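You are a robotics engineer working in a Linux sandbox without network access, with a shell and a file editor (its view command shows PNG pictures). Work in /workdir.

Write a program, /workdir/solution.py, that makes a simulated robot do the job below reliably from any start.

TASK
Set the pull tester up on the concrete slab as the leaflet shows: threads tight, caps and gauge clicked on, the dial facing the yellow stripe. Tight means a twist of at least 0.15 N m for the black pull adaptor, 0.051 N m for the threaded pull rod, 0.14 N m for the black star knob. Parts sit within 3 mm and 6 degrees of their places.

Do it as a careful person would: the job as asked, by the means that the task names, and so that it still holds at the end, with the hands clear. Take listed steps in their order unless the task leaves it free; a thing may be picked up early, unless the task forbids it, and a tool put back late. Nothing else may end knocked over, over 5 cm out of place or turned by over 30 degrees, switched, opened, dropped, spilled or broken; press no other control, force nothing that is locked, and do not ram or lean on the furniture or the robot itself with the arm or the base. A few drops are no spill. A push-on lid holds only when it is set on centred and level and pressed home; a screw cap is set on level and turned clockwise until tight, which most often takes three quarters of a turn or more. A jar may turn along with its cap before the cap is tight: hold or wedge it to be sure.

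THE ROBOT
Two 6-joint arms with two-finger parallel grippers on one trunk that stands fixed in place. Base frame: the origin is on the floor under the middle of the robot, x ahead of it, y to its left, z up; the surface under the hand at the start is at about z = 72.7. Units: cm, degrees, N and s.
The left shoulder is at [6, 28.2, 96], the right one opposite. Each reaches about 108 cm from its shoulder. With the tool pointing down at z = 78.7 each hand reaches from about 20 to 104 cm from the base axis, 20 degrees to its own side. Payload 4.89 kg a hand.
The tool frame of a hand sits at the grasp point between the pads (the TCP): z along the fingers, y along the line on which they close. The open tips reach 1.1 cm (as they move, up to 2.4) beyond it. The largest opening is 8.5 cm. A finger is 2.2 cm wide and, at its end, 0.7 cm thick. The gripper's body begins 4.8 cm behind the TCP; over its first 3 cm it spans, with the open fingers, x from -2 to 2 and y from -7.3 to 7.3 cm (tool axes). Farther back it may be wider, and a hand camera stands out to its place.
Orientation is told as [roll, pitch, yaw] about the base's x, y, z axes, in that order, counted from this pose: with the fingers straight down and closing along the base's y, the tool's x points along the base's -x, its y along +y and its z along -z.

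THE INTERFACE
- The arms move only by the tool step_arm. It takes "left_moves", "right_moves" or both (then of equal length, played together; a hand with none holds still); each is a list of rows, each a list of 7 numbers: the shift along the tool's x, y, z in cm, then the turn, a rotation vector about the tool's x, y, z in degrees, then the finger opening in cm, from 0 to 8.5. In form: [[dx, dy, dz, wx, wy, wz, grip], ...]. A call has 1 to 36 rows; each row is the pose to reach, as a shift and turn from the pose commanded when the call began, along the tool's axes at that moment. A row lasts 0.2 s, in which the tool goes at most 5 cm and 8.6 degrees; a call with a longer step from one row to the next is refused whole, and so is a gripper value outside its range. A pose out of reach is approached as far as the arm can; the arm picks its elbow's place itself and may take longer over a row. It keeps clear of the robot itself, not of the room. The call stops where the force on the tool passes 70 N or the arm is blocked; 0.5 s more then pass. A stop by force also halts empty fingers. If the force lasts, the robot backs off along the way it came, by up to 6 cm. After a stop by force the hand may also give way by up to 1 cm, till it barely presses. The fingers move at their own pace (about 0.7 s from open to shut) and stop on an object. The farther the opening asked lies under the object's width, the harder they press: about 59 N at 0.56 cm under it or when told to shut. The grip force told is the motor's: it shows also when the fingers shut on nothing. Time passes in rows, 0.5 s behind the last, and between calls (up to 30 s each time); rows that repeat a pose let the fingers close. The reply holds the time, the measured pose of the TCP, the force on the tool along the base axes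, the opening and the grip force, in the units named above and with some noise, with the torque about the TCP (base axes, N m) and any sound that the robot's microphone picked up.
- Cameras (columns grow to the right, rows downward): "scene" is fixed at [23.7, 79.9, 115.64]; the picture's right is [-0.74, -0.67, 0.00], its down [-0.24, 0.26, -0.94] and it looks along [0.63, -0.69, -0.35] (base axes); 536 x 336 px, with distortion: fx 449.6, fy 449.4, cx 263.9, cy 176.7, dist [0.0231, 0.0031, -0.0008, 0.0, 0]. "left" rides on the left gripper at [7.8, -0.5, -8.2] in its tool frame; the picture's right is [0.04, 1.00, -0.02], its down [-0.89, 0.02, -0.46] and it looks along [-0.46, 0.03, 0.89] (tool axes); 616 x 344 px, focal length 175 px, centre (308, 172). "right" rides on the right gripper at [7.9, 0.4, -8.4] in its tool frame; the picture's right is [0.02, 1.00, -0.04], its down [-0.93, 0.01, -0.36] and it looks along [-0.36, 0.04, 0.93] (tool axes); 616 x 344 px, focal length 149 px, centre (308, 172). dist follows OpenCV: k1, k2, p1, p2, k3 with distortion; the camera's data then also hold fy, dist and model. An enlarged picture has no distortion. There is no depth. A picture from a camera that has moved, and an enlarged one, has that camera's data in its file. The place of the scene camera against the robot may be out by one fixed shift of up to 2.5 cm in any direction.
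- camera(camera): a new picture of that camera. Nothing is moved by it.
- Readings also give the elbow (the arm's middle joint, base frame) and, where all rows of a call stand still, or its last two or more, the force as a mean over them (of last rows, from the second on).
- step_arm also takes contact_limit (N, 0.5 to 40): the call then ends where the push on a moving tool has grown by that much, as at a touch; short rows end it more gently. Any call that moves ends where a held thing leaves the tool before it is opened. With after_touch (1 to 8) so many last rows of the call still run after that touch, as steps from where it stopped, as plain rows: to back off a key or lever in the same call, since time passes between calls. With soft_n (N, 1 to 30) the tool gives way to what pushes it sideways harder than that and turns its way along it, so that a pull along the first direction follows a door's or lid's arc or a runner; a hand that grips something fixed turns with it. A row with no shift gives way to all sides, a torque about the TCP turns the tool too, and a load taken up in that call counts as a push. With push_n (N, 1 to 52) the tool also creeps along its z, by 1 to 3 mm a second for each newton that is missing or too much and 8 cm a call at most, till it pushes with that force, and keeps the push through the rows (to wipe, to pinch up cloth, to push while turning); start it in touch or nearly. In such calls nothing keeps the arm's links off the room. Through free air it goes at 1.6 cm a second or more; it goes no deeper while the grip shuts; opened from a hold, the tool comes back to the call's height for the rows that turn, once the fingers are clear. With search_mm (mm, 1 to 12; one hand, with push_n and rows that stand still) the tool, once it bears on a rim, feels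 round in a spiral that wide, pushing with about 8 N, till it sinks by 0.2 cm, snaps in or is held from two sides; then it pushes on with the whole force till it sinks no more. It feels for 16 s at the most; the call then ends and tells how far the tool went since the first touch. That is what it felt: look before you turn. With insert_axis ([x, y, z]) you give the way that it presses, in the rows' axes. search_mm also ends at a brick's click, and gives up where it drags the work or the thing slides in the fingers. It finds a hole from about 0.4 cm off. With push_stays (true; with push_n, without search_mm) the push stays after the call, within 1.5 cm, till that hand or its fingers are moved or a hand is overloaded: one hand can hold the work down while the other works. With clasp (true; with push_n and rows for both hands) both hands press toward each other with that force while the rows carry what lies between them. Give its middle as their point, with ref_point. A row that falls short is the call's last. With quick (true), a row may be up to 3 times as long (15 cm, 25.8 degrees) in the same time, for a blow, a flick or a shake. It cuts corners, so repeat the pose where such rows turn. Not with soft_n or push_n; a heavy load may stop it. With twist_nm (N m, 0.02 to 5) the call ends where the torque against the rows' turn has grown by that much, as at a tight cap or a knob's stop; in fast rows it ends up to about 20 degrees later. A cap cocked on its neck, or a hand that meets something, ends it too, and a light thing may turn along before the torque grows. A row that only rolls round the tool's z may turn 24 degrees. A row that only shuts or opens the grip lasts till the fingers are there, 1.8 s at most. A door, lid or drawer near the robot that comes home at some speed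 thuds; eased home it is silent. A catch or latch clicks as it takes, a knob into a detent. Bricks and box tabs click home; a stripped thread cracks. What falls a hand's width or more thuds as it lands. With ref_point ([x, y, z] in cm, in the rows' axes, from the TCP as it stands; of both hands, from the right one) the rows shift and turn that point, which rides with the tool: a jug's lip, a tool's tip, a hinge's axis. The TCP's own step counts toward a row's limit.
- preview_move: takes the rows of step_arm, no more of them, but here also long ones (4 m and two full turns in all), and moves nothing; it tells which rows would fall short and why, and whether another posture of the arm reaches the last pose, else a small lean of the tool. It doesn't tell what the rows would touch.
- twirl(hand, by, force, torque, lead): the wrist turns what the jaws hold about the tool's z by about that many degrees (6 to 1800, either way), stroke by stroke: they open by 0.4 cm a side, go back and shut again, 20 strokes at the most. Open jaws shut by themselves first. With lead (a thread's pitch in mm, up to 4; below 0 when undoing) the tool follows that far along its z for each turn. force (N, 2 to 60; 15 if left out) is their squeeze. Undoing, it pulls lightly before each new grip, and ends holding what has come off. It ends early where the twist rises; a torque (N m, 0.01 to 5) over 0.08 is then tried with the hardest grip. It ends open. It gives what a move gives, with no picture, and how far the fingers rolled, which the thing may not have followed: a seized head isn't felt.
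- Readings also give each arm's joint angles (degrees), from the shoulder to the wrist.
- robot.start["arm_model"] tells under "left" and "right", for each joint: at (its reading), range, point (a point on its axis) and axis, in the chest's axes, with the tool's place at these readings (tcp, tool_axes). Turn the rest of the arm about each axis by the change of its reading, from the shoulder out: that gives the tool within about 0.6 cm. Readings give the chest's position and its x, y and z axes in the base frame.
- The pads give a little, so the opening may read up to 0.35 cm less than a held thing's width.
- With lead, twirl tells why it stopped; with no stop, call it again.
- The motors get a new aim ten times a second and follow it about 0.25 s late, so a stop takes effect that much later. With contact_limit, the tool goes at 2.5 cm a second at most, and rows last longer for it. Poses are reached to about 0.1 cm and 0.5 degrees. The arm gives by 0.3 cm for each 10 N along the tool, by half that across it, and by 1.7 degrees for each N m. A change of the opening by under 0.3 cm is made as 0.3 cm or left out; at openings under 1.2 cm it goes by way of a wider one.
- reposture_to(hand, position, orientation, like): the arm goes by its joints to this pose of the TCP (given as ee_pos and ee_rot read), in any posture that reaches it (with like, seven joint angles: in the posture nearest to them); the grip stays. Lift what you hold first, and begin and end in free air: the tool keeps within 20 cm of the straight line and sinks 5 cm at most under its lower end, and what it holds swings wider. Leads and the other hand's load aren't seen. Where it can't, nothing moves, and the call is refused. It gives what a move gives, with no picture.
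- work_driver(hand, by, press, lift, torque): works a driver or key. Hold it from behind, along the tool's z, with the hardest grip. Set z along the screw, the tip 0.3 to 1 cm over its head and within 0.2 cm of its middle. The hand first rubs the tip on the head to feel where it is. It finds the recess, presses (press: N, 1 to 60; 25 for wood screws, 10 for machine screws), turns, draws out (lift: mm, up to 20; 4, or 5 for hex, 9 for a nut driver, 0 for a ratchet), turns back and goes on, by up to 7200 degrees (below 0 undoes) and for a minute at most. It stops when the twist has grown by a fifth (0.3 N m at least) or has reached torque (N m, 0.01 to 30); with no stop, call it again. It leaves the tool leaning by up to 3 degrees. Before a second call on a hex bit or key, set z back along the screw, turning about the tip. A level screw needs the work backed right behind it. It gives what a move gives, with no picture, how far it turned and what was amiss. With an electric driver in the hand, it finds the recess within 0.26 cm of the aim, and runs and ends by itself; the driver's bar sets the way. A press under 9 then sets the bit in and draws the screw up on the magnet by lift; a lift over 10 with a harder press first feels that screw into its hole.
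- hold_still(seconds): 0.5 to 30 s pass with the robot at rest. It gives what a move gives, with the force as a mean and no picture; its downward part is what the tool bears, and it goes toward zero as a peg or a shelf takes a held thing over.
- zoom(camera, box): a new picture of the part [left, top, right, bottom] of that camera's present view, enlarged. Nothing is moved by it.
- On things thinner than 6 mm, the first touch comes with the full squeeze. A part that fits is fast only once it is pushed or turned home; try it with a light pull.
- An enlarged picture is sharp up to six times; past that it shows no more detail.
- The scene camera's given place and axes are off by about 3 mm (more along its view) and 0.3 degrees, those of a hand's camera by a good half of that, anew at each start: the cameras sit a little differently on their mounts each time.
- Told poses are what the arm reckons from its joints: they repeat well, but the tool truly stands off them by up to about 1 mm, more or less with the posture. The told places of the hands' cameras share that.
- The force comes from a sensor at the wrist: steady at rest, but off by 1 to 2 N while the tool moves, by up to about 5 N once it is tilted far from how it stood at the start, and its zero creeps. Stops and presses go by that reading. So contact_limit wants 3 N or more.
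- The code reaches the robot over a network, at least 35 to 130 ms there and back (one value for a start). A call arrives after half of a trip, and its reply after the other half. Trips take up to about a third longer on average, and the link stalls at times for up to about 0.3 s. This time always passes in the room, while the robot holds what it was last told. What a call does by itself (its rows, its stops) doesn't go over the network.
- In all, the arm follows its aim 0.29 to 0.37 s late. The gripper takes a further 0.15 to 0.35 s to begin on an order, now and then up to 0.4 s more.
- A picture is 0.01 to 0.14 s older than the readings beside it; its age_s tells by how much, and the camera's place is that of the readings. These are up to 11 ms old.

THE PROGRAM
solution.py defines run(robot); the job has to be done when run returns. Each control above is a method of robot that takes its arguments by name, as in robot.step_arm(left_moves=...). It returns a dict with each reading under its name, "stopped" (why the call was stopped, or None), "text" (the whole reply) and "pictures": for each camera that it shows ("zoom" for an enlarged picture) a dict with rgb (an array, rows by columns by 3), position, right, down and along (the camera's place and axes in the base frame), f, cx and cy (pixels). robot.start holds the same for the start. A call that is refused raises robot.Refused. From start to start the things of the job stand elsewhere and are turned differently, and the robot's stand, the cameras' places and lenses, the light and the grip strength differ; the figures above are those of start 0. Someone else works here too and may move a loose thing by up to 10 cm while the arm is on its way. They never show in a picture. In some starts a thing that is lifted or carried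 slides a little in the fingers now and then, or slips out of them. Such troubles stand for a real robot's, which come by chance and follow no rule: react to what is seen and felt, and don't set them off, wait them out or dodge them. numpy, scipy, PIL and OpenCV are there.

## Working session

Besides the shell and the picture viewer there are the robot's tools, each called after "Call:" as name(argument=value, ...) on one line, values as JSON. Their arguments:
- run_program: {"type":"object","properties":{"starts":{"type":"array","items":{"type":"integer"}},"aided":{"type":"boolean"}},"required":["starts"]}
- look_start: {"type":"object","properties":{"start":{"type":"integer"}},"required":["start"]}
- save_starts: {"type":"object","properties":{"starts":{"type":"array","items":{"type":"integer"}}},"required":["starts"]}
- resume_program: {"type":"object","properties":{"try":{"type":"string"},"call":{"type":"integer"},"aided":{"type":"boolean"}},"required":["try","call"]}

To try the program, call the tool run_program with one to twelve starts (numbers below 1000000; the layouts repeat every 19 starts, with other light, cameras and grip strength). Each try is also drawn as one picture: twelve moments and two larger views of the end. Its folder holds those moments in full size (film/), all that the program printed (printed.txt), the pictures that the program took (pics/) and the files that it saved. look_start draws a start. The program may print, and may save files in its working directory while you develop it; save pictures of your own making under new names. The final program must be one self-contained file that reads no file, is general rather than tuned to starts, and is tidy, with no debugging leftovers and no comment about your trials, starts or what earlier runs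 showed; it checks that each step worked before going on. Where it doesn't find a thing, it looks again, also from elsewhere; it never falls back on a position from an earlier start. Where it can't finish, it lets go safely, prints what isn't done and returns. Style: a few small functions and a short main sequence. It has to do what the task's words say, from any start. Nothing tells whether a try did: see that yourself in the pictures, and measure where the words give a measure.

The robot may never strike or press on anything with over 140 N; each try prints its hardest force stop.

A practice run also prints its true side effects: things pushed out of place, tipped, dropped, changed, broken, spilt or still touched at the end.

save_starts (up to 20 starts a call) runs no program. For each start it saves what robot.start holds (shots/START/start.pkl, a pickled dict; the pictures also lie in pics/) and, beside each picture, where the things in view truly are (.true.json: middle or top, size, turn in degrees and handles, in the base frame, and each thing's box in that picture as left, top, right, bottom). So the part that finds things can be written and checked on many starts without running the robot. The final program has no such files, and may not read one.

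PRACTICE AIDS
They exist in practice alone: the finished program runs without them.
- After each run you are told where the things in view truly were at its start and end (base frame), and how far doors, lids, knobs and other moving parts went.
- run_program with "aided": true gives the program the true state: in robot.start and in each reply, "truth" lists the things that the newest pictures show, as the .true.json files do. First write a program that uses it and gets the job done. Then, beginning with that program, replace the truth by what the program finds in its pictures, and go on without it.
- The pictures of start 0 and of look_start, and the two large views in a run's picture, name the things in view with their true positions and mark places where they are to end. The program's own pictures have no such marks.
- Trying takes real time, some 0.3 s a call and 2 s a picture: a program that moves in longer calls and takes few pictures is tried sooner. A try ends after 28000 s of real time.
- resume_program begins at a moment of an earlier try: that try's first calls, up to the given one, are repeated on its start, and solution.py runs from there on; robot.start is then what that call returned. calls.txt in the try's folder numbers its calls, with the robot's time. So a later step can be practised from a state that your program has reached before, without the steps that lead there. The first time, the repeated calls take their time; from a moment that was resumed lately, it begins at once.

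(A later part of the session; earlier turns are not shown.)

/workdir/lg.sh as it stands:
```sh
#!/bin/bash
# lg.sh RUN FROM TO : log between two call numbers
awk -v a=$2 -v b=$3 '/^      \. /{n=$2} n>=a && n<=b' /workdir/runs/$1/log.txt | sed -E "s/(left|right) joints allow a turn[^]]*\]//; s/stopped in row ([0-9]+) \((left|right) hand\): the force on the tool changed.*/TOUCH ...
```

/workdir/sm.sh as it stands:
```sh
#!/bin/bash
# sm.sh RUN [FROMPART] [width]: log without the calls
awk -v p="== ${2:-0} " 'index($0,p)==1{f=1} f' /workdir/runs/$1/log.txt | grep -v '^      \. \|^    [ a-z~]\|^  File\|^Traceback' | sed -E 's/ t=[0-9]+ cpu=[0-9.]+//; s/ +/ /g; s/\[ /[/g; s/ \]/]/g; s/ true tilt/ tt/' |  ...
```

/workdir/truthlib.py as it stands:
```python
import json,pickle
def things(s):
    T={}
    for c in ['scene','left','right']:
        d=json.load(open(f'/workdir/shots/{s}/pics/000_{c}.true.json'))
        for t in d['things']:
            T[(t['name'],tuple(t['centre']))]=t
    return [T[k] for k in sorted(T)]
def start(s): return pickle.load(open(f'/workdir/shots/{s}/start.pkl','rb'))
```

```bash
cd /workdir && ./sm.sh 019_start1 0 200 | head -150
```

```text
== 0 foot plate call 109 t=166.2
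 plan_seating [109] foot plate left grasp [0. 0. 2.17] pick [40.74 12.63 74.85] yaw -98.1 tilt 0.0 put [57.66 -8.39 80.56] yaw -61.0 tilt 0.0
 sight_slab [114] left q 0.51 moved [0.01 -0.02] -0.03 err [(([-0.03, -0.01]), (-0.1))]
 inspect [117] foot plate q [0.81 0.83 0.81] [40.74 12.56 72.67] yaw 81.7 tilt 0.0 err [0.04 0.06 0.05] tt 0
 slide_in_hand [125] foot plate q [0.84 0.86 0.57] SLID [0. 0.06 -0.01] [0.02 -0.08 0.09] err [0.03 0.02 0.1] tt 0
 lower [130] True off [0.03 0.05 -0.06]
 sight_slab [133] left q 0.56 moved [-0.01 0.02] 0.48 err [(([-0.05, 0.01]), (0.4))]
 confirm [134] foot plate q 0.82 off [-0.04 0.02 0.07] yaw 0.1 tilt 0.0 err [-0.05 0.05 0.13] tt 0 ['', '']
== 1 adaptor call 134 t=216.9
 plan_seating [134] adaptor right grasp [0.15 -0.26 3.83] pick [79.48 -12.31 76.5] yaw 112.6 tilt 10.0 put [57.36 -8.46 82.21] yaw 14.4 tilt 10.0
 sight_slab [139] right q 0.62 moved [0.09 0.06] -0.25 err [(([0.04, 0.07]), (0.2))]
 inspect [143] adaptor q [0.8 0.82 0.5] [79.4 -12.11 72.67] yaw -10.0 tilt 0.0 err [0.1 0.09 -0.] tt 0
 slide_in_hand [152] adaptor q [0.73 0.74 0.7] [0. 0. 0.] [0. 0. 0.] err [0.15 0.03 -0.12] tt 0
 lower [154] True off [0.02 0.04 0.72]
 sight_slab [160] right q 0.59 moved [-0.07 -0.] 0.00 err [(([0.07, 0.07]), (0.2))]
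 tighten [229] True [0.07 0.03 0.34]
 sight_slab [232] right q 0.57 moved [-0.08 0.03] 0.02 err [(([0.1, 0.1]), (0.2))]
 confirm [233] adaptor q 0.70 off [0. 0.02 -0.05] yaw 13.2 tilt 0.0 err [0.11 0.1 -0.04] tt 0 ['', '']
== 2 pull rod call 233 t=412.6
 plan_seating [233] pull rod right grasp [-0. -0. 10.86] pick [62.55 -37.82 85.05] yaw -11.3 tilt 0.0 put [57.6 -8.3 91.24] yaw 14.2 tilt 0.0
 inspect [237] pull rod q [0.53 0.53 0.35] [62.57 -37.82 74.2] yaw 139.0 tilt 0.0 err [0.07 0.08 0.] tt 0
 slide_in_hand [246] pull rod q [0.57 0.61 0.61] [0. 0. 0.] [0. 0. 0.] err [0.07 0.12 0.05] tt 0
 lower [248] True off [-0.02 -0.01 0.92]
 tighten [311] True [-0.02 0. 0.2]
 sight_slab [314] right q 0.65 moved [-0. -0.03] 0.04 err [(([0.09, 0.07]), (0.2))]
 confirm [315] pull rod q 0.62 off [-0.01 -0.02 0.02] yaw 0.6 tilt 0.0 err [0.08 0.06 0.01] tt 0 ['', '']
== 3 leg call 315 t=609.7
 plan_seating [315] leg right grasp [-0. 0. 6.17] pick [59.94 -27.6 80.37] yaw -27.5 tilt 0.0 put [54.43 -2.68 84.66] yaw -30.8 tilt 0.0
 inspect [319] leg q [0.64 0.67 0.39] [59.97 -27.61 74.2] yaw -72.8 tilt 0.0 err [0.07 0.09 -0.03] tt 0
 slide_in_hand [328] leg q [0.68 0.72 0.66] [0. 0. 0.] [0. 0. 0.] err [0.03 0.07 0.04] tt 1
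 lower [330] True off [0.03 -0.01 0.05]
 sight_slab [333] right q 0.50 moved [-0.02 0.05] 0.04 err [(([0.08, 0.12]), (0.3))]
 confirm [334] leg q 0.71 off [0. 0.02 0.12] yaw 3.1 tilt 0.0 err [0.03 0.17 0.08] tt 0 ['', '']
== 4 leg call 334 t=640.5
 plan_seating [334] leg right grasp [0. 0. 6.17] pick [61.25 -32.7 80.37] yaw 2.9 tilt 0.0 put [60.74 -13.93 84.66] yaw -15.7 tilt 0.0
 inspect [338] leg q [0.66 0.72 0.42] [61.15 -32.71 74.2] yaw 107.8 tilt 0.8 err [0.01 0.09 -0.03] tt 0
 slide_in_hand [346] leg q [0.66 0.66 0.64] [0. 0. 0.] [0. 0. 0.] err [0.1 0.13 -0.04] tt 1
 lower [348] True off [-0.03 0.02 0.03]
 sight_slab [351] right q 0.54 moved [-0.01 -0.03] 0.31 err [(([0.06, 0.09]), (0.6))]
 confirm [352] leg q 0.69 off [-0.02 0.03 0.07] yaw 4.2 tilt 0.0 err [0.07 0.09 0.02] tt 0 ['', '']
== 5 bridge call 352 t=666.6
 plan_seating [352] bridge left grasp [-3.33 0. 2.17] pick [51.85 22.73 74.85] yaw 79.1 tilt 0.0 put [55.92 -5.41 87.22] yaw -60.4 tilt 0.0
 sight_slab [357] left q 0.60 moved [-0.08 -0.07] 0.12 err [(([-0.02, 0.02]), (0.7))]
 inspect [360] bridge q [0.73 0.73 0.42] [52.5 25.89 72.67] yaw 79.2 tilt 0.0 err [-0. -0.01 -0.03] tt 0
 slide_in_hand [368] bridge q [0.63 0.6 0.46] SLID [0.01 0.02 0.07] [-0. 0.15 0.03] err [0.01 0.02 -0.06] tt 0
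 lower [371] True off [0.03 0.03 -0.]
 sight_slab [374] left q 0.55 moved [-0.04 0.06] -0.12 err [(([-0.05, 0.07]), (0.6))]
 confirm [375] bridge q 0.63 off [0.01 0.01 -0.05] yaw 0.2 tilt 0.0 err [-0.04 -0.03 -0.1] tt 0 ['', '']
== 6 cap call 375 t=708.5
 plan_seating [375] cap right grasp [0. -0. 2.51] pick [75.82 -27.58 75.18] yaw 0.2 tilt 0.0 put [54.25 -2.7 89.08] yaw -15.4 tilt 0.0
 sight_slab [380] right q 0.66 moved [0.06 0.04] -0.20 err [(([0.01, 0.11]), (0.4))]
 inspect [383] cap q [0.74 0.74 0.61] [75.83 -27.58 72.67] yaw -0.2 tilt 0.0 err [0.03 0.12 -0.02] tt 0
 slide_in_hand [392] cap q [0.85 0.8 0.64] SLID [0.02 0.02 -0.09] [0.03 0.47 0.] err [0.03 0.06 0.08] tt 0
 lower [394] True off [0.02 0.02 0.27]
 sight_slab [400] right q 0.45 moved [0.05 0.04] -0.07 err [(([0.06, 0.16]), (0.3))]
 sight_slab [409] right q 0.57 moved [-0.01 -0.03] 0.24 err [(([0.05, 0.13]), (0.5))]
 confirm [410] cap q 0.78 off [-0.01 0.01 0.07] yaw -1.7 tilt 0.0 err [0.06 0.07 0.06] tt 0 ['', 'heard: snap']
== 7 cap call 410 t=759.6
 plan_seating [410] cap right grasp [0. -0. 2.51] pick [42.32 -7.52 75.18] yaw 30.5 tilt 0.0 put [60.74 -13.91 89.08] yaw -15.5 tilt 0.0
 inspect [414] cap q [0.75 0.76 0.59] [42.34 -7.51 72.67] yaw 0.8 tilt 0.0 err [0.04 0.09 -0.02] tt 0
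 slide_in_hand [422] cap q [0.82 0.83 0.66] SLID [0. 0.03 0.04] [0.01 -0.22 -0.] err [0.18 -0.01 -0.06] tt 1
 lower [424] True off [-0.01 -0.06 0.15]
 sight_slab [430] right q 0.59 moved [-0.02 -0.02] 0.01 err [(([0.03, 0.11]), (0.5))]
 sight_slab [439] right q 0.60 moved [0.04 -0.05] 0.03 err [(([0.06, 0.06]), (0.6))]
 confirm [440] cap q 0.69 off [0. 0.04 0.15] yaw 1.8 tilt 0.0 err [-0. 0.15 0.13] tt 0 ['', 'heard: snap']
== 8 load cell call 440 t=801.4
 plan_seating [440] load cell right grasp [0. -0. 2.92] pick [62.68 9.47 75.59] yaw -70.2 tilt 0.0 put [57.56 -8.34 89.49] yaw 29.6 tilt 0.0
 inspect [444] load cell q [0.82 0.82 0.68] [62.71 9.44 72.67] yaw 109.4 tilt 0.0 err [0.11 0.03 0.01] tt 0
 slide_in_hand [452] load cell q [0.81 0.77 0.61] SLID [-0.02 0.02 -0.09] [0. 0.47 -0.03] err [0.06 0.13 0.07] tt 0
 lower [455] True off [0.06 0.04 0.13]
 sight_slab [458] right q 0.59 moved [-0.01 0.01] -0.14 err [(([0.05, 0.08]), (0.4))]
 confirm [459] load cell q 0.72 off [-0.01 -0.01 0.16] yaw 0.5 tilt 0.0 err [0.05 0.08 0.16] tt 0 ['', '']
== 9 washer call 459 t=832.7
 plan_seating [459] washer right grasp [0. 0. 1.71] pick [52.67 -29.98 76.] yaw 11.5 tilt 0.0 put [57.55 -8.32 90.95] yaw 29.4 tilt 0.0
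 inspect [463] washer q [0.84 0.85 0.84] [52.66 -29.97 74.29] yaw 101.5 tilt 0.0 err [0.06 0.03 0.03] tt 0
 slide_in_hand [472] washer q [0.87 0.85 0.84] [0. 0. 0.] [0. 0. 0.] err [0.02 0.13 0.03] tt 1
 lower [474] True off [-0.03 -0.04 0.63]
 sight_slab [477] right q 0.58 moved [0.01 0.02] -0.02 err [(([0.06, 0.09]), (0.4))]
 confirm [478] washer q 0.63 off [0. 0. 0.] yaw 0.0 tilt 0.0 err [0.07 0.09 -0.02] tt 0 ['', '']
== 10 ball cage call 478 t=858.6
 plan_seating [478] ball cage right grasp [-0. -0. 1.71] pick [55.75 -41.94 76.] yaw -23.8 tilt 0.0 put [57.56 -8.31 91.42] yaw 14.4 tilt 0.0
 inspect [482] ball cage q [0.81 0.8 0.72] [55.71 -41.99 74.29] yaw -59.8 tilt 0.0 err [0.01 0.01 -0.05] tt 0
 slide_in_hand [491] ball cage q [0.79 0.79 0.68] SLID [-0.02 -0. -0.04] [-0.01 -1.05 0.01] err [0.02 0.04 0.04] tt 0
 lower [493] True off [-0.04 0. 0.67]
 sight_slab [496] right q 0.57 moved [-0.02 0.] -0.06 err [(([0.05, 0.1]), (0.4))]
 confirm [497] ball cage q 0.69 off [-0.02 0. 0.02] yaw 36.9 tilt 0.0 err [0.04 0.02 -0.01] tt 0 ['', '']
== 11 washer call 497 t=885.0
 plan_seating [497] washer right grasp [0. 0. 1.71] pick [54.21 -35.99 76.] yaw -6.5 tilt 0.0 put [57.55 -8.3 91.99] yaw 14.4 tilt 0.0
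 inspect [501] washer q [0.81 0.82 0.82] [54.23 -36. 74.29] yaw 113.5 tilt 0.0 err [0.13 0. 0.03] tt 0
 slide_in_hand [509] washer q [0.85 0.79 0.78] [0. 0. 0.] [0. 0. 0.] err [0.09 0.04 0.01] tt 0
 lower [511] True off [-0.04 -0.01 0.56]
 sight_slab [514] right q 0.59 moved [-0. 0.01] -0.07 err [(([0.04, 0.11]), (0.3))]
 confirm [515] washer q 0.67 off [-0. 0. -0.04] yaw 0.0 tilt 0.0 err [0.14 0.11 -0.02] tt 0 ['', '']
== 12 star knob call 515 t=910.6
 plan_seating [515] star knob right grasp [0.07 -0.12 2.98] pick [38.9 -46.07 75.65] yaw -55.9 tilt 10.0 put [57.68 -8.26 93.74] yaw 14.3 tilt 10.0
 inspect [519] star knob q [0.63 0.64 0.17] [38.83 -45.95 72.67] yaw 3.9 tilt 0.0 err [0.13 0.05 -0.] tt 0
 slide_in_hand [527] star knob q [0.76 0.72 0.64] [0. 0. 0.] [0. 0. 0.] err [0.07 0.08 0.04] tt 0
 lower [529] True off [-0.03 -0.04 0.93]
 sight_slab [535] right q 0.62 moved [-0. 0.01] -0.01 err [(([0.04, 0.11]), (0.3))]
 tighten [656] False [-0.02 -0.07 0.16]
 tighten [723] False [0.03 -0.03 0.22]
 tighten [732] True [0.19 -0.12 0.23]
 sight_slab [735] right q 0.57 moved [0.07 -0.] -0.35 err [(([0.11, 0.11]), (-0.1))]
 confirm [736] star knob q 0.78 off [-0.01 -0.03 0.09] yaw 6.0 tilt 0.0 err [0.08 0.1 0.07] tt 0 ['', '']
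== 13 gauge call 736 t=1245.2
 plan_seating [736] gauge right grasp [-1.45 0. 0.55] pick [48.51 -34.46 75.97] yaw 7.7 tilt 31.5 put [51.18 -11.84 93.31] yaw 28.9 tilt 60.0
 inspect [739] gauge q [0.58 0.66 0.11] [47.9 -34.47 74.54] yaw 162.9 tilt 91.5 err [0.12 0.09 -0.03] tt 90
 slide_in_hand [747] gauge q [0.69 0.62 0.59] [0. 0. 0.] [0. 0. 0.] err [0.09 0.12 0.07] tt 1
 lower [752] True off [-0.01 -0.04 0.13]
 sight_slab [758] right q 0.56 moved [0.08 -0.01] -0.74 err [(([0.09, 0.1]), (0.2))]
 sight_slab [770] right q 0.61 moved [-0.01 0.02] -0.03 err [(([0.08, 0.13]), (0.2))]
 sight_slab [779] right q 0.59 moved [0.02 0.02] 0.08 err [(([0.1 , 0.15]), (0.2))]
 confirm [780] gauge q 0.58 off [-0. -0. -0.06] yaw -2.8 tilt 0.0 err [0. 0.06 0.01] tt 0 ['', 'heard: snap']
END done
```

```bash
cd /workdir && grep -n "left the tool" runs/019_start{3,6,16}/log.txt | cut -c1-220; cat dev/xh.py; ls runs/019_start1 runs/019_start1/film
```

```text
runs/019_start3/log.txt:245:      . 245 486.1 r {'twist_nm': 0.06} [59.49, 8.1, 91.54] [0.3, 0.1, 100.5] F [-1.7, 0.0, 0.6] g 1.12 14.9 right joints allow a turn about the tool's z of: [240.0, -100.0] stopped in row 3 (r
runs/019_start6/log.txt:249:      . 248 474.5 r {'twist_nm': 0.06} [66.01, 4.55, 95.34] [-0.1, 0.2, 0.1] F [0.6, 0.5, 0.3] g 1.24 7.4 right joints allow a turn about the tool's z of: [140.0, -200.0] stopped in row 5 (rig
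runs/019_start16/log.txt:244:      . 244 419.3 r {'twist_nm': 0.06} [65.98, 10.14, 94.28] [0.0, 0.3, 15.9] F [-0.5, -0.6, 1.0] g 1.12 8.5 right joints allow a turn about the tool's z of: [160.0, -190.0] stopped in row 2 

def experiment(f):
    def run(robot):
        so=sys.stdout; sys.stdout=open('log.txt','w')
        try:
            pics={n:robot.camera(camera=n)['pictures'][n] for n in('left','right')}
            r=Proxy(robot); r.start=dict(robot.hold_still(seconds=0.5),pictures=pics)
            h=Hand(r,min(('left','right'),key=lambda n:r.start[n+'_ee_pos'][2])); h.robot=robot
            def say(t): print(t,h.reply['time'],h.read('ee_pos'),h.read('ee_rot'),'F',h.read('ft_force'),'T',h.read('wrist_torque')[2],'g',h.read('finger_gap'),h.read('grip_force'),(h.reply['stopped'] or '')[:60],h.sounds,[l[-22:] for l in h.reply['text'].splitlines() if 'went' in l] or '')
            def truth(*names):
                t=robot.camera(camera=h.name)['truth']
                print('   ',[(x['name'].split()[-1],x['centre'],x['yaw'],x['tilt']) for x in t if x['name'].split()[-1] in names])
            def roll(by,rate,lead=0,**o):
                n=int(np.ceil(abs(by)/rate))
                return h.step([[0,0,lead*a/360,0,0,a] for a in np.linspace(0,by,n+1)[1:]],**o)
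            f(h,say,truth,roll)
        except Exception as e: traceback.print_exc(file=sys.stdout)
        finally: sys.stdout.close(); sys.stdout=so
    return run
runs/019_start1:
calls.txt
film
film.png
log.txt
pics
printed.txt
solution.py
state0.pkl
state1.pkl
state10.pkl
state11.pkl
state12.pkl
state13.pkl
state2.pkl
state3.pkl
state4.pkl
state5.pkl
state6.pkl
state7.pkl
state8.pkl
state9.pkl
stateS.pkl
truth.pkl

runs/019_start1/film:
00_0s.png
01_39s.png
02_79s.png
03_130s.png
04_225s.png
05_317s.png
06_441s.png
07_623s.png
08_815s.png
09_1003s.png
10_1172s.png
11_1339s.png
```

```bash
cd /workdir && ./lg.sh 019_start1 246 315 150; echo; ./lg.sh 019_start6 240 250 260
```

```text
247 432.4 r  [57.59,-8.33,93.07] [0.0,0.2,14.0] F [0.2,-1.4,-0.9] g 1.12 93.3 
248 434.3 r {'contact_limit': 3.5} [57.59,-8.31,92.17] [0.0,0.3,14.0] F [-0.5,-1.2,0.3] g 1.12 93.7  TOUCH
  lower [248 t=434 cpu=0.0] True off [-0.02 -0.01  0.92]
249 436.1 r  [57.59,-8.31,92.17] [0.0,0.3,14.5] F [-0.4,-0.6,0.3] g 1.12 6.9 
250 440.9 r {'twist_nm': 0.06} [57.63,-8.28,92.12] [-0.3,0.0,-89.0] F [0.6,-0.5,0.0] g 1.12 6.8 
251 442.6 r  [57.63,-8.28,92.12] [-0.3,0.0,-89.0] F [0.2,-0.6,0.0] g 1.99 0.0 
252 445.2 r  [57.63,-8.33,92.08] [0.2,0.2,91.0] F [-0.2,-0.1,-0.4] g 1.99 0.0 
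253 446.3 r  [57.59,-8.22,92.17] [0.2,0.2,90.8] F [0.0,-0.7,-1.1] g 1.99 0.0 
254 448.0 r  [57.6,-8.22,92.17] [0.3,-0.3,90.8] F [0.5,-0.3,-0.8] g 1.12 9.5 
255 456.6 r {'twist_nm': 0.06} [57.61,-8.38,92.1] [0.0,-0.1,-87.3] F [1.2,-3.3,-0.4] g 1.12 9.1 
256 458.3 r  [57.56,-8.28,92.11] [-0.1,0.2,-87.0] F [0.0,0.3,-0.6] g 2.06 0.0 
257 460.9 r  [57.56,-8.29,92.11] [0.0,0.0,93.1] F [0.3,-0.8,-0.3] g 2.06 0.1 
258 462.0 r  [57.56,-8.29,92.11] [0.0,0.0,92.9] F [0.2,-0.9,-0.5] g 2.06 0.1 
259 463.6 r  [57.58,-8.29,92.11] [-0.1,0.0,92.9] F [1.1,-0.6,-0.3] g 1.12 10.0 
260 471.5 r {'twist_nm': 0.06} [57.62,-8.35,92.03] [0.1,0.1,-85.2] F [-0.2,-0.9,0.0] g 1.12 10.1 
261 473.1 r  [57.62,-8.35,92.03] [0.1,0.1,-85.2] F [-0.2,-0.5,-0.1] g 2.06 0.1 
262 475.8 r  [57.6,-8.33,91.97] [0.2,-0.2,95.1] F [0.3,-0.3,-0.3] g 2.06 0.0 
263 476.8 r  [57.6,-8.34,92.08] [0.0,0.3,95.0] F [0.3,-0.8,-0.8] g 2.06 0.0 
264 478.5 r  [57.6,-8.24,92.08] [0.0,0.3,94.9] F [0.8,-1.1,-0.9] g 1.12 11.0 
265 486.4 r {'twist_nm': 0.06} [57.62,-8.34,92.0] [-0.1,-0.2,-83.0] F [0.6,-3.8,-0.3] g 1.12 12.1 
266 488.1 r  [57.59,-8.25,92.01] [-0.1,-0.2,-83.1] F [0.0,-0.9,-0.3] g 2.06 0.1 
267 490.7 r  [57.63,-8.28,92.01] [0.0,0.1,97.1] F [0.3,0.1,-0.2] g 2.03 0.1 
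268 491.8 r  [57.62,-8.28,92.0] [0.0,0.1,96.9] F [0.2,0.0,-0.3] g 2.06 0.3 
269 493.4 r  [57.56,-8.32,92.0] [-0.2,0.1,96.8] F [2.5,0.4,-0.2] g 1.12 11.6 
270 501.7 r {'twist_nm': 0.06} [57.61,-8.33,91.91] [-0.1,0.0,-81.0] F [-0.5,-0.5,0.7] g 1.12 11.3 
271 503.3 r  [57.61,-8.33,91.91] [-0.1,0.0,-81.0] F [-0.2,-0.3,0.8] g 2.06 0.2 
272 506.1 r  [57.58,-8.36,91.91] [-0.2,0.0,99.0] F [0.5,-1.0,-0.4] g 2.06 0.4 
273 507.1 r  [57.53,-8.26,91.91] [-0.2,-0.1,98.9] F [0.4,-1.1,0.0] g 2.06 0.3 
274 508.8 r  [57.55,-8.26,91.9] [0.3,0.0,98.9] F [0.9,-0.7,0.0] g 1.12 12.7 
275 516.6 r {'twist_nm': 0.06} [57.61,-8.37,91.84] [0.0,-0.1,-79.3] F [0.4,-3.5,-0.1] g 1.12 12.7 
276 518.3 r  [57.56,-8.24,91.83] [0.0,-0.1,-78.8] F [0.4,-0.4,-0.1] g 2.06 0.6 
277 521.0 r  [57.57,-8.24,91.81] [-0.1,0.0,101.0] F [0.2,-1.0,0.1] g 2.03 0.1 
278 522.0 r  [57.59,-8.35,91.83] [0.4,0.1,100.9] F [0.1,0.4,-0.4] g 2.06 0.1 
279 523.5 r  [57.59,-8.35,91.83] [0.4,0.1,100.9] F [-0.1,0.2,-0.4] g 1.12 11.5 
280 531.3 r {'twist_nm': 0.06} [57.58,-8.31,91.74] [-0.2,0.2,-76.9] F [-0.8,-0.1,-0.4] g 1.12 11.3 
281 533.0 r  [57.58,-8.31,91.74] [-0.2,0.2,-76.9] F [-0.7,-0.2,-0.1] g 2.03 0.2 
282 535.7 r  [57.58,-8.32,91.77] [0.2,0.1,102.9] F [-0.2,-0.5,-0.2] g 2.03 0.8 
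283 536.8 r  [57.58,-8.33,91.76] [0.2,0.1,103.0] F [-0.1,-0.7,-0.2] g 2.03 0.0 
284 538.4 r  [57.59,-8.33,91.76] [0.2,0.1,103.0] F [0.0,-0.7,-0.3] g 1.12 13.0 
285 546.3 r {'twist_nm': 0.06} [57.6,-8.31,91.66] [0.0,0.1,-75.2] F [0.4,-0.9,-0.4] g 1.12 12.8 
286 547.9 r  [57.6,-8.31,91.67] [0.0,0.1,-75.2] F [0.5,-0.7,-0.4] g 2.03 0.0 
287 550.6 r  [57.62,-8.31,91.61] [0.0,-0.1,105.3] F [0.0,-0.5,-0.1] g 2.03 0.0 
288 551.6 r  [57.61,-8.31,91.62] [0.0,-0.1,105.1] F [0.2,-0.4,0.1] g 2.06 0.0 
289 553.3 r  [57.61,-8.31,91.63] [0.0,-0.1,105.1] F [0.0,-0.4,0.1] g 1.12 12.1 
290 561.1 r {'twist_nm': 0.06} [57.59,-8.33,91.56] [0.0,0.0,-73.0] F [-0.6,0.2,0.3] g 1.12 12.8 
291 562.8 r  [57.6,-8.33,91.56] [0.0,0.0,-73.0] F [-0.7,0.2,0.3] g 2.03 0.0 
292 565.5 r  [57.61,-8.3,91.66] [0.0,-0.2,107.1] F [-0.4,0.3,-0.6] g 2.03 0.2 
293 566.5 r  [57.6,-8.32,91.55] [0.0,0.3,106.9] F [-0.4,-0.2,0.2] g 2.03 0.0 
294 568.1 r  [57.59,-8.32,91.55] [-0.1,0.3,106.9] F [-0.7,-0.2,0.3] g 1.12 11.8 
295 576.4 r {'twist_nm': 0.06} [57.6,-8.33,91.45] [-0.1,0.0,-70.9] F [-0.6,-0.8,0.9] g 1.12 12.5 
296 578.0 r  [57.6,-8.33,91.45] [-0.1,0.0,-70.9] F [-0.5,-0.5,0.6] g 2.03 0.0 
297 580.7 r  [57.59,-8.35,91.43] [0.1,0.1,109.2] F [-0.7,-0.5,-0.1] g 2.06 0.6 
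298 581.8 r  [57.52,-8.25,91.44] [0.0,0.2,109.0] F [-0.2,-0.4,-0.2] g 2.03 0.1 
299 583.4 r  [57.53,-8.24,91.45] [0.0,0.1,109.0] F [0.1,-0.5,-0.1] g 1.12 13.4 
300 591.3 r {'twist_nm': 0.06} [57.6,-8.35,91.34] [0.0,-0.3,-68.9] F [1.0,-3.3,0.6] g 1.12 13.3 
301 592.9 r  [57.52,-8.25,91.36] [0.0,-0.3,-68.9] F [-0.5,-0.8,-0.1] g 2.03 0.2 
302 595.6 r  [57.54,-8.24,91.38] [-0.1,0.1,111.1] F [-1.5,-0.7,-0.2] g 2.06 0.3 
303 596.6 r  [57.61,-8.35,91.39] [-0.1,0.1,110.9] F [-0.9,-0.9,0.5] g 2.03 0.3 
304 598.3 r  [57.58,-8.36,91.3] [-0.1,0.1,110.9] F [-1.2,-0.4,0.2] g 1.12 13.3 
305 599.9 r {'twist_nm': 0.06} [57.55,-8.36,91.29] [-0.1,0.1,98.7] F [0.2,0.0,0.4] g 1.12 13.4  stopped in row 3 (right hand): the torque grew by the 
306 601.4 r  [57.55,-8.36,91.29] [-0.1,0.1,98.7] F [0.3,-0.2,0.7] g 1.75 0.3 
307 603.2 r  [57.55,-8.36,91.29] [-0.1,0.1,98.8] F [0.2,-0.4,0.4] g 1.12 93.9 
308 604.1 r  [57.55,-8.36,91.29] [-0.1,0.1,98.4] F [0.3,-0.3,0.4] g 1.12 93.6 
309 604.9 r  [57.55,-8.36,91.29] [-0.1,0.1,97.9] F [0.2,-0.1,0.3] g 1.12 93.6 
310 605.8 r  [57.55,-8.36,91.29] [-0.1,0.1,97.5] F [0.1,-0.1,0.1] g 1.12 93.4 
311 606.6 r  [57.55,-8.36,91.29] [-0.1,0.1,97.4] F [0.1,0.1,0.2] g 1.12 93.7 
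  tighten [311 t=607 cpu=0.0] True [-0.02  0.    0.2 ]
312 608.3 r  [57.55,-8.36,91.29] [-0.1,0.1,97.0] F [0.5,0.0,0.3] g 2.76 0.0 
313 609.7 r  [57.58,-8.36,95.44] [-0.1,0.1,97.0] F [0.1,-0.3,-0.6] g 2.76 0.3 
  sight_slab [314 t=610 cpu=0.1] right q 0.65 moved [-0.   -0.03] 0.04 err [(([0.09,0.07]),(0.2))]
  confirm [315 t=610 cpu=0.2] pull rod q 0.62 off [-0.01 -0.02  0.02] yaw 0.6 tilt 0.0 err [0.08 0.06 0.01] true tilt 0 ['','']
== 3 leg call 315 t=609.7
  plan_seating [315 t=610 cpu=0.1] leg right grasp [-0.    0.    6.17] pick [ 59.94 -27.6   80.37] yaw -27.5 tilt 0.0 put [54.43 -2.68 84.66] yaw -30.

241 463.9 r  [74.38,-14.09,91.86] [-0.3,-0.2,10.7] F [0.0,0.2,-2.0] g 1.24 82.1 
242 465.3 r  [74.37,-14.11,97.87] [-0.3,-0.2,10.7] F [0.4,-0.2,-1.7] g 1.24 81.5 
243 467.3 r  [66.01,4.59,97.8] [0.0,0.2,21.2] F [0.3,-0.6,-1.2] g 1.24 81.5 
  slide_in_hand [244 t=467 cpu=0.2] pull rod q [0.44 0.43 0.52]  [0. 0. 0.] [0. 0. 0.] err [ 0.09 -0.04 -0.06] true tilt 0
245 469.0 r  [66.01,4.56,96.11] [-0.1,0.2,21.4] F [0.0,0.3,-1.0] g 1.24 81.5 
246 470.9 r {'contact_limit': 3.5} [66.05,4.58,95.3] [0.0,0.2,21.4] F [0.7,0.2,-1.9] g 1.24 81.3  TOUCH
  lower [246 t=471 cpu=0.0] True off [0.03 0.   1.17]
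247 473.0 r  [66.01,4.54,95.34] [0.0,0.2,21.4] F [0.6,0.6,0.7] g 1.24 26.9 
248 474.5 r {'twist_nm': 0.06} [66.01,4.55,95.34] [-0.1,0.2,0.1] F [0.6,0.5,0.3] g 1.24 7.4  stopped in row 5 (right hand): the held thing left the tool
The pull rod: it slipped out of the fingers.
249 476.3 r  [66.01,4.55,95.34] [0.0,0.2,0.1] F [0.5,0.3,0.5] g 2.81 0.2 
250 478.1 r  [65.97,4.55,110.02] [0.0,0.2,0.1] F [0.3,0.4,-0.6] g 2.81 0.1 
```

```bash
cd /workdir && ./lg.sh 019_start1 527 602 140 | cut -c1-150
```

```text
528 931.1 r  [57.62,-8.28,95.77] [0.0,9.7,14.5] F [-0.4,-0.4,-0.4] g 5.25 88.2 
529 933.3 r {'contact_limit': 3.5} [57.69,-8.29,94.69] [-0.1,9.8,14.5] F [0.1,-0.7,0.9] g 5.25 88.4  TOUCH
  lower [529 t=933 cpu=0.0] True off [-0.03 -0.04  0.93]
530 934.9 r  [57.64,-8.22,94.71] [-0.1,9.8,14.5] F [0.0,-0.8,0.3] g 6.89 0.0 
531 936.4 r  [57.62,-8.22,98.19] [-0.1,9.8,14.5] F [-0.5,-1.3,-1.1] g 6.89 0.0 
532 937.4 r  [57.65,-8.24,100.16] [-0.1,9.8,14.5] F [-0.2,-0.8,-0.4] g 6.19 0.0 
533 938.7 r  [57.57,-8.34,100.22] [0.1,0.3,14.5] F [0.1,-0.8,-0.4] g 6.19 0.6 
534 939.8 r  [57.53,-8.31,97.76] [0.2,-0.2,14.5] F [-0.3,-0.9,-0.1] g 6.19 0.1 
  sight_slab [535 t=940 cpu=0.3] right q 0.62 moved [-0.    0.01] -0.01 err [(([0.04,0.11]),(0.3))]
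536 941.1 r  [57.54,-8.31,97.78] [0.2,-0.2,14.5] F [-0.1,-0.8,-0.3] g 6.19 0.1 
537 943.2 r {'contact_limit': 6} [57.56,-8.31,95.39] [0.2,-0.2,14.5] F [0.2,-0.8,1.0] g 6.19 0.0 
538 945.0 r  [57.58,-8.31,95.43] [0.1,0.3,14.5] F [0.4,-0.5,1.1] g 5.25 91.0 
539 949.9 r {'twist_nm': 0.11} [57.57,-8.3,95.38] [0.1,0.2,-89.5] F [0.1,-1.2,3.1] g 5.25 90.9 
540 951.5 r  [57.56,-8.25,95.31] [0.1,-0.2,-89.6] F [-0.1,-1.3,-0.1] g 5.95 0.1 
541 954.2 r  [57.56,-8.28,95.29] [0.0,0.0,90.6] F [-0.2,-0.8,-0.2] g 5.95 0.0 
542 955.2 r  [57.55,-8.27,95.38] [0.0,0.0,90.4] F [-0.2,-1.1,-0.1] g 5.95 0.1 
543 957.7 r  [57.55,-8.27,95.42] [0.0,0.0,90.4] F [-0.2,-1.1,0.3] g 5.25 91.1 
544 965.5 r {'twist_nm': 0.11} [57.57,-8.35,95.34] [0.1,0.1,-87.7] F [0.1,-1.0,-0.5] g 5.25 91.4 
545 967.0 r  [57.57,-8.35,95.34] [0.1,0.1,-87.7] F [-0.2,-0.7,-0.1] g 5.95 0.0 
546 969.6 r  [57.58,-8.36,95.31] [-0.1,0.1,92.4] F [0.2,-0.9,-0.3] g 5.95 0.1 
547 970.7 r  [57.55,-8.25,95.43] [-0.1,0.1,92.4] F [0.2,-1.0,-0.5] g 5.95 0.3 
548 972.7 r  [57.56,-8.24,95.46] [0.0,0.1,92.4] F [0.0,-1.0,2.5] g 5.25 91.8 
549 980.6 r {'twist_nm': 0.11} [57.57,-8.35,95.38] [0.1,0.0,-85.9] F [0.9,-3.0,3.5] g 5.25 91.3 
550 982.6 r  [57.57,-8.37,95.38] [0.1,0.0,-85.8] F [0.5,0.0,0.2] g 5.95 0.1 
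551 985.3 r  [57.52,-8.28,95.27] [0.1,0.0,94.7] F [-0.3,-1.0,-0.1] g 5.95 0.1 
552 986.3 r  [57.52,-8.26,95.38] [0.1,0.0,94.4] F [0.0,-0.8,0.0] g 5.95 0.1 
553 988.4 r  [57.54,-8.26,95.41] [0.1,0.0,94.4] F [0.4,-1.0,-0.1] g 5.25 91.9 
554 996.2 r {'twist_nm': 0.11} [57.56,-8.31,95.34] [0.3,-0.1,-83.7] F [0.1,-3.9,0.8] g 5.25 91.2 
555 997.7 r  [57.56,-8.31,95.34] [-0.2,-0.2,-83.8] F [-0.1,-0.5,0.2] g 5.95 0.1 
556 1000.3 r  [57.53,-8.28,95.31] [-0.1,0.0,96.5] F [-0.4,-0.7,0.0] g 5.95 0.1 
557 1001.4 r  [57.53,-8.28,95.31] [-0.1,0.0,96.3] F [-0.4,-0.6,-0.3] g 5.95 0.0 
558 1003.4 r  [57.55,-8.27,95.37] [-0.1,0.0,96.3] F [-0.2,-1.0,-0.4] g 5.25 91.0 
559 1011.3 r {'twist_nm': 0.11} [57.6,-8.34,95.28] [0.0,0.1,-81.3] F [0.0,-0.3,0.3] g 5.25 91.6 
560 1012.9 r  [57.6,-8.35,95.28] [0.0,0.1,-81.8] F [0.1,0.3,0.1] g 5.95 0.1 
561 1015.6 r  [57.59,-8.35,95.28] [0.0,-0.1,98.6] F [0.2,-0.5,0.2] g 5.95 0.1 
562 1016.6 r  [57.59,-8.35,95.28] [0.0,-0.1,98.4] F [0.0,-0.7,0.3] g 5.95 0.0 
563 1018.5 r  [57.54,-8.25,95.3] [0.0,-0.1,98.4] F [0.0,-0.5,0.6] g 5.25 91.5 
564 1026.3 r {'twist_nm': 0.11} [57.58,-8.36,95.23] [0.2,-0.1,-79.5] F [0.6,-3.6,-0.5] g 5.25 91.1 
565 1028.0 r  [57.56,-8.24,95.24] [-0.1,-0.1,-79.6] F [-0.8,-0.8,-0.5] g 5.95 0.0 
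566 1030.8 r  [57.57,-8.24,95.21] [0.1,0.0,100.5] F [-0.3,-1.0,-0.1] g 5.95 0.1 
567 1031.9 r  [57.61,-8.34,95.19] [0.1,0.0,100.4] F [-0.5,-0.9,0.0] g 5.95 0.0 
568 1033.8 r  [57.59,-8.35,95.22] [0.0,0.0,100.4] F [-0.6,-0.9,0.0] g 5.25 90.2 
569 1041.6 r {'twist_nm': 0.11} [57.56,-8.34,95.14] [0.1,0.3,-77.6] F [-1.2,1.3,-0.1] g 5.25 91.1 
570 1043.1 r  [57.56,-8.32,95.14] [0.1,-0.3,-77.6] F [-0.2,-0.2,-0.1] g 5.95 0.0 
571 1045.7 r  [57.57,-8.36,95.15] [0.1,-0.1,102.5] F [-0.4,-0.3,0.1] g 5.95 0.0 
572 1046.8 r  [57.57,-8.37,95.16] [0.0,-0.1,102.3] F [-0.5,-0.1,0.2] g 5.95 0.1 
573 1048.8 r  [57.55,-8.27,95.19] [0.0,0.4,102.3] F [-0.1,-0.7,2.4] g 5.25 91.2 
574 1056.7 r {'twist_nm': 0.11} [57.55,-8.31,95.13] [0.2,0.1,-75.8] F [0.0,-1.5,3.0] g 5.25 92.1 
575 1058.3 r  [57.55,-8.33,95.02] [0.2,0.1,-75.8] F [-0.1,-0.6,-0.5] g 5.95 0.1 
576 1061.0 r  [57.56,-8.34,95.02] [0.0,0.1,104.5] F [-0.6,-0.6,0.2] g 5.95 0.0 
577 1062.0 r  [57.57,-8.31,95.13] [0.0,0.1,104.3] F [-0.7,-1.2,0.1] g 5.95 0.5 
578 1063.9 r  [57.57,-8.31,95.16] [-0.1,0.1,104.3] F [-0.7,-1.0,0.6] g 5.25 91.0 
579 1071.7 r {'twist_nm': 0.11} [57.57,-8.31,95.08] [0.0,0.2,-73.8] F [-0.4,-1.3,0.2] g 5.25 91.6 
580 1073.2 r  [57.56,-8.31,95.08] [0.0,0.2,-73.7] F [-0.6,-1.1,-0.1] g 5.95 0.1 
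581 1075.8 r  [57.56,-8.31,95.08] [0.1,-0.1,106.5] F [-0.5,-0.8,-0.1] g 5.95 0.1 
582 1076.9 r  [57.56,-8.31,95.08] [0.0,-0.1,106.3] F [-0.6,-0.8,0.0] g 5.95 0.1 
583 1078.7 r  [57.56,-8.31,95.11] [0.1,-0.1,106.3] F [-0.6,-0.8,0.1] g 5.25 91.4 
584 1086.6 r {'twist_nm': 0.11} [57.56,-8.31,95.02] [0.2,0.0,-71.6] F [-0.8,-1.2,-0.3] g 5.25 90.9 
585 1088.2 r  [57.56,-8.31,95.02] [0.2,0.0,-71.6] F [-1.1,-0.5,-0.5] g 5.95 0.0 
586 1090.9 r  [57.55,-8.29,95.02] [-0.2,0.0,108.6] F [-0.5,0.2,-0.3] g 5.95 0.1 
587 1091.9 r  [57.55,-8.29,95.03] [-0.3,0.0,108.4] F [-0.3,0.1,-0.2] g 5.95 0.1 
588 1093.8 r  [57.56,-8.29,95.06] [0.3,0.1,108.4] F [-0.7,-0.4,2.5] g 5.25 92.0 
589 1101.6 r {'twist_nm': 0.11} [57.58,-8.31,94.98] [0.2,0.0,-69.5] F [-1.6,-1.9,2.7] g 5.25 91.7 
590 1103.1 r  [57.59,-8.29,94.88] [-0.3,0.0,-69.5] F [-0.1,-0.7,0.2] g 5.95 0.9 
591 1105.7 r  [57.58,-8.33,94.95] [-0.1,0.3,110.6] F [0.0,-0.1,0.1] g 5.95 0.1 
592 1106.8 r  [57.57,-8.23,94.93] [0.4,-0.3,110.4] F [0.1,-0.4,0.1] g 5.95 0.0 
593 1108.6 r  [57.56,-8.23,94.97] [0.3,-0.3,110.4] F [-0.1,-0.7,0.4] g 5.25 91.1 
594 1113.4 r {'twist_nm': 0.11} [57.59,-8.26,94.95] [0.3,-0.3,55.0] F [0.2,-0.3,0.3] g 5.25 91.3  stopped in row 12 (right hand): the torque
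595 1115.3 r  [57.59,-8.26,94.96] [0.3,-0.3,55.6] F [-0.1,-0.4,0.7] g 5.84 0.3 
596 1117.1 r  [57.58,-8.26,95.01] [0.2,-0.3,55.6] F [-0.2,-0.5,1.0] g 5.25 90.5 
597 1118.0 r  [57.58,-8.26,95.01] [0.2,-0.3,55.3] F [-0.3,-0.5,0.3] g 5.25 91.2 
598 1118.8 r  [57.58,-8.27,95.01] [0.2,-0.3,54.9] F [-0.2,-0.6,0.4] g 5.25 90.8 
599 1119.7 r  [57.58,-8.27,95.01] [0.2,-0.3,54.3] F [0.0,-0.9,0.4] g 5.25 90.9 
600 1120.5 r  [57.59,-8.27,95.01] [0.3,-0.3,54.0] F [0.0,-0.7,0.4] g 5.25 90.8 
601 1121.4 r  [57.59,-8.27,95.01] [0.3,-0.3,53.7] F [-0.1,-0.7,0.3] g 5.25 91.2 
602 1122.2 r  [57.59,-8.27,95.01] [0.3,-0.3,53.4] F [0.0,-0.9,0.2] g 5.25 91.1 
```

```bash
cd /workdir && grep -n "measure_slab" runs/019_start*/log.txt | cut -c1-200; grep -n -i "knob" runs/011_start2/printed.txt runs/011_start2/log.txt 2>/dev/null | head -20 | cut -c1-200; python3 -c "
from truthlib import *
for t in things(1): print({k:v for k,v in t.items() if k not in('box',)})
" | cut -c1-330
```

```text
runs/019_start1/log.txt:33:  measure_slab [49 t=61 cpu=0.7] right [57.75 -8.31 78.37] yaw -61.3 tilt 0.0 size 0.9524 mount [ 0.13 -0.11 -0.25] [ 0.08  0.09 -0.4 ] true [([57.7, -8.4, 76.3], -61.0, 0.9
runs/019_start1/log.txt:45:  measure_slab [66 t=92 cpu=0.7] left [57.66 -8.39 78.39] yaw -61.0 tilt 0.0 size 0.9514 mount [ 0.01 -0.11 -0.17] [-0.01  0.31 -0.21] true [([57.7, -8.4, 76.3], -61.0, 0.95
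runs/019_start16/log.txt:34:  measure_slab [50 t=62 cpu=0.7] right [65.99 10.12 79.89] yaw -65.6 tilt 0.0 size 0.9809 mount [ 0.05  0.16 -0.4 ] [0.01 0.04 0.27] true [([66.0, 10.1, 77.7], -65.0, 0.983
runs/019_start16/log.txt:46:  measure_slab [67 t=93 cpu=0.7] left [65.98 10.09 79.83] yaw -65.6 tilt 0.0 size 0.9811 mount [ 0.47  0.06 -0.16] [-0.1  -0.42  0.28] true [([66.0, 10.1, 77.7], -65.0, 0.9
runs/019_start3/log.txt:34:  measure_slab [50 t=64 cpu=0.7] right [59.39  8.19 78.19] yaw -54.8 tilt 0.0 size 0.9353 mount [-0.13  0.09  0.01] [-0.04 -0.2  -0.12] true [([59.4, 8.1, 76.1], -55.0, 0.93
runs/019_start3/log.txt:46:  measure_slab [67 t=96 cpu=0.7] left [59.38  8.18 78.11] yaw -54.6 tilt 0.0 size 0.9333 mount [ 0.06 -0.   -0.28] [-0.04  0.17 -0.16] true [([59.4, 8.1, 76.1], -55.0, 0.937
runs/019_start6/log.txt:39:  measure_slab [55 t=74 cpu=0.8] right [66.15  4.51 80.1 ] yaw -83.7 tilt 0.0 size 1.0703 mount [-0.    0.12  0.42] [-0.19  0.22 -0.19] true [([66.1, 4.5, 77.7], -84.0, 1.07
runs/019_start6/log.txt:51:  measure_slab [72 t=107 cpu=0.7] left [66.07  4.53 80.01] yaw -83.8 tilt 0.0 size 1.0668 mount [ 0.1   0.02 -0.07] [-0.09  0.28 -0.  ] true [([66.1, 4.5, 77.7], -84.0, 1.07
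{'name': 'bearing washer', 'centre': [52.6, -30.0, 74.5], 'size': [3.1, 3.1, 0.5], 'yaw': -76.0, 'tilt': 0, 'foot_top_z': [74.3, 74.7]}
{'name': 'bearing washer', 'centre': [54.1, -36.0, 74.5], 'size': [3.1, 3.1, 0.5], 'yaw': 94.0, 'tilt': 0, 'foot_top_z': [74.3, 74.7]}
{'name': 'black leg cap', 'centre': [42.3, -7.6, 73.5], 'size': [2.1, 2.1, 1.6], 'yaw': 17.0, 'tilt': 0, 'foot_top_z': [72.7, 74.3]}
{'name': 'black leg cap', 'centre': [75.8, -27.7, 73.5], 'size': [2.1, 2.1, 1.6], 'yaw': 135.0, 'tilt': 0, 'foot_top_z': [72.7, 74.3]}
{'name': 'black pull adaptor', 'centre': [79.3, -12.2, 74.2], 'size': [2.6, 2.6, 3.1], 'yaw': 80.0, 'tilt': 0, 'foot_top_z': [72.7, 75.7]}
{'name': 'black star knob', 'centre': [38.7, -46.0, 74.2], 'size': [5.2, 4.5, 3.1], 'yaw': 154.0, 'tilt': 0, 'foot_top_z': [72.6, 75.7]}
{'name': 'blue load cell', 'centre': [61.8, 11.7, 74.0], 'size': [3.8, 8.8, 2.7], 'yaw': -161.0, 'tilt': 0, 'foot_top_z': [72.6, 75.3]}
{'name': 'brass ball cage', 'centre': [55.7, -42.0, 74.6], 'size': [3.1, 3.1, 0.6], 'yaw': -60.0, 'tilt': 0, 'foot_top_z': [74.3, 74.8]}
{'name': 'concrete test slab', 'centre': [57.7, -8.4, 76.3], 'size': [22.9, 16.2, 7.3], 'yaw': -61.0, 'tilt': 0, 'foot_top_z': [72.6, 79.9]}
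{'name': 'load gauge', 'centre': [46.7, -34.7, 74.6], 'size': [4.8, 2.1, 7.0], 'yaw': 97.0, 'tilt': 90, 'foot_top_z': [73.5, 75.6]}
{'name': 'red tester bridge', 'centre': [52.5, 25.9, 73.7], 'size': [16.2, 5.2, 2.0], 'yaw': -101.0, 'tilt': 0, 'foot_top_z': [72.7, 74.7]}
{'name': 'tester foot plate', 'centre': [40.7, 12.5, 73.2], 'size': [16.2, 5.2, 1.1], 'yaw': -99.0, 'tilt': 0, 'foot_top_z': [72.7, 73.8]}
{'name': 'tester leg', 'centre': [59.9, -27.7, 78.7], 'size': [2.1, 2.1, 9.0], 'yaw': 24.0, 'tilt': 0, 'foot_top_z': [74.2, 83.1]}
{'name': 'tester leg', 'centre': [61.2, -32.8, 78.7], 'size': [2.1, 2.1, 9.0], 'yaw': -52.0, 'tilt': 0, 'foot_top_z': [74.2, 83.1]}
{'name': 'tester parts board', 'centre': [54.1, -38.0, 73.9], 'size': [23.9, 22.0, 2.6], 'yaw': -76.0, 'tilt': 0, 'foot_top_z': [72.6, 75.2]}
{'name': 'threaded pull rod', 'centre': [62.5, -37.9, 80.0], 'size': [1.8, 2.1, 11.6], 'yaw': -76.0, 'tilt': 0, 'foot_top_z': [74.2, 85.8]}
```

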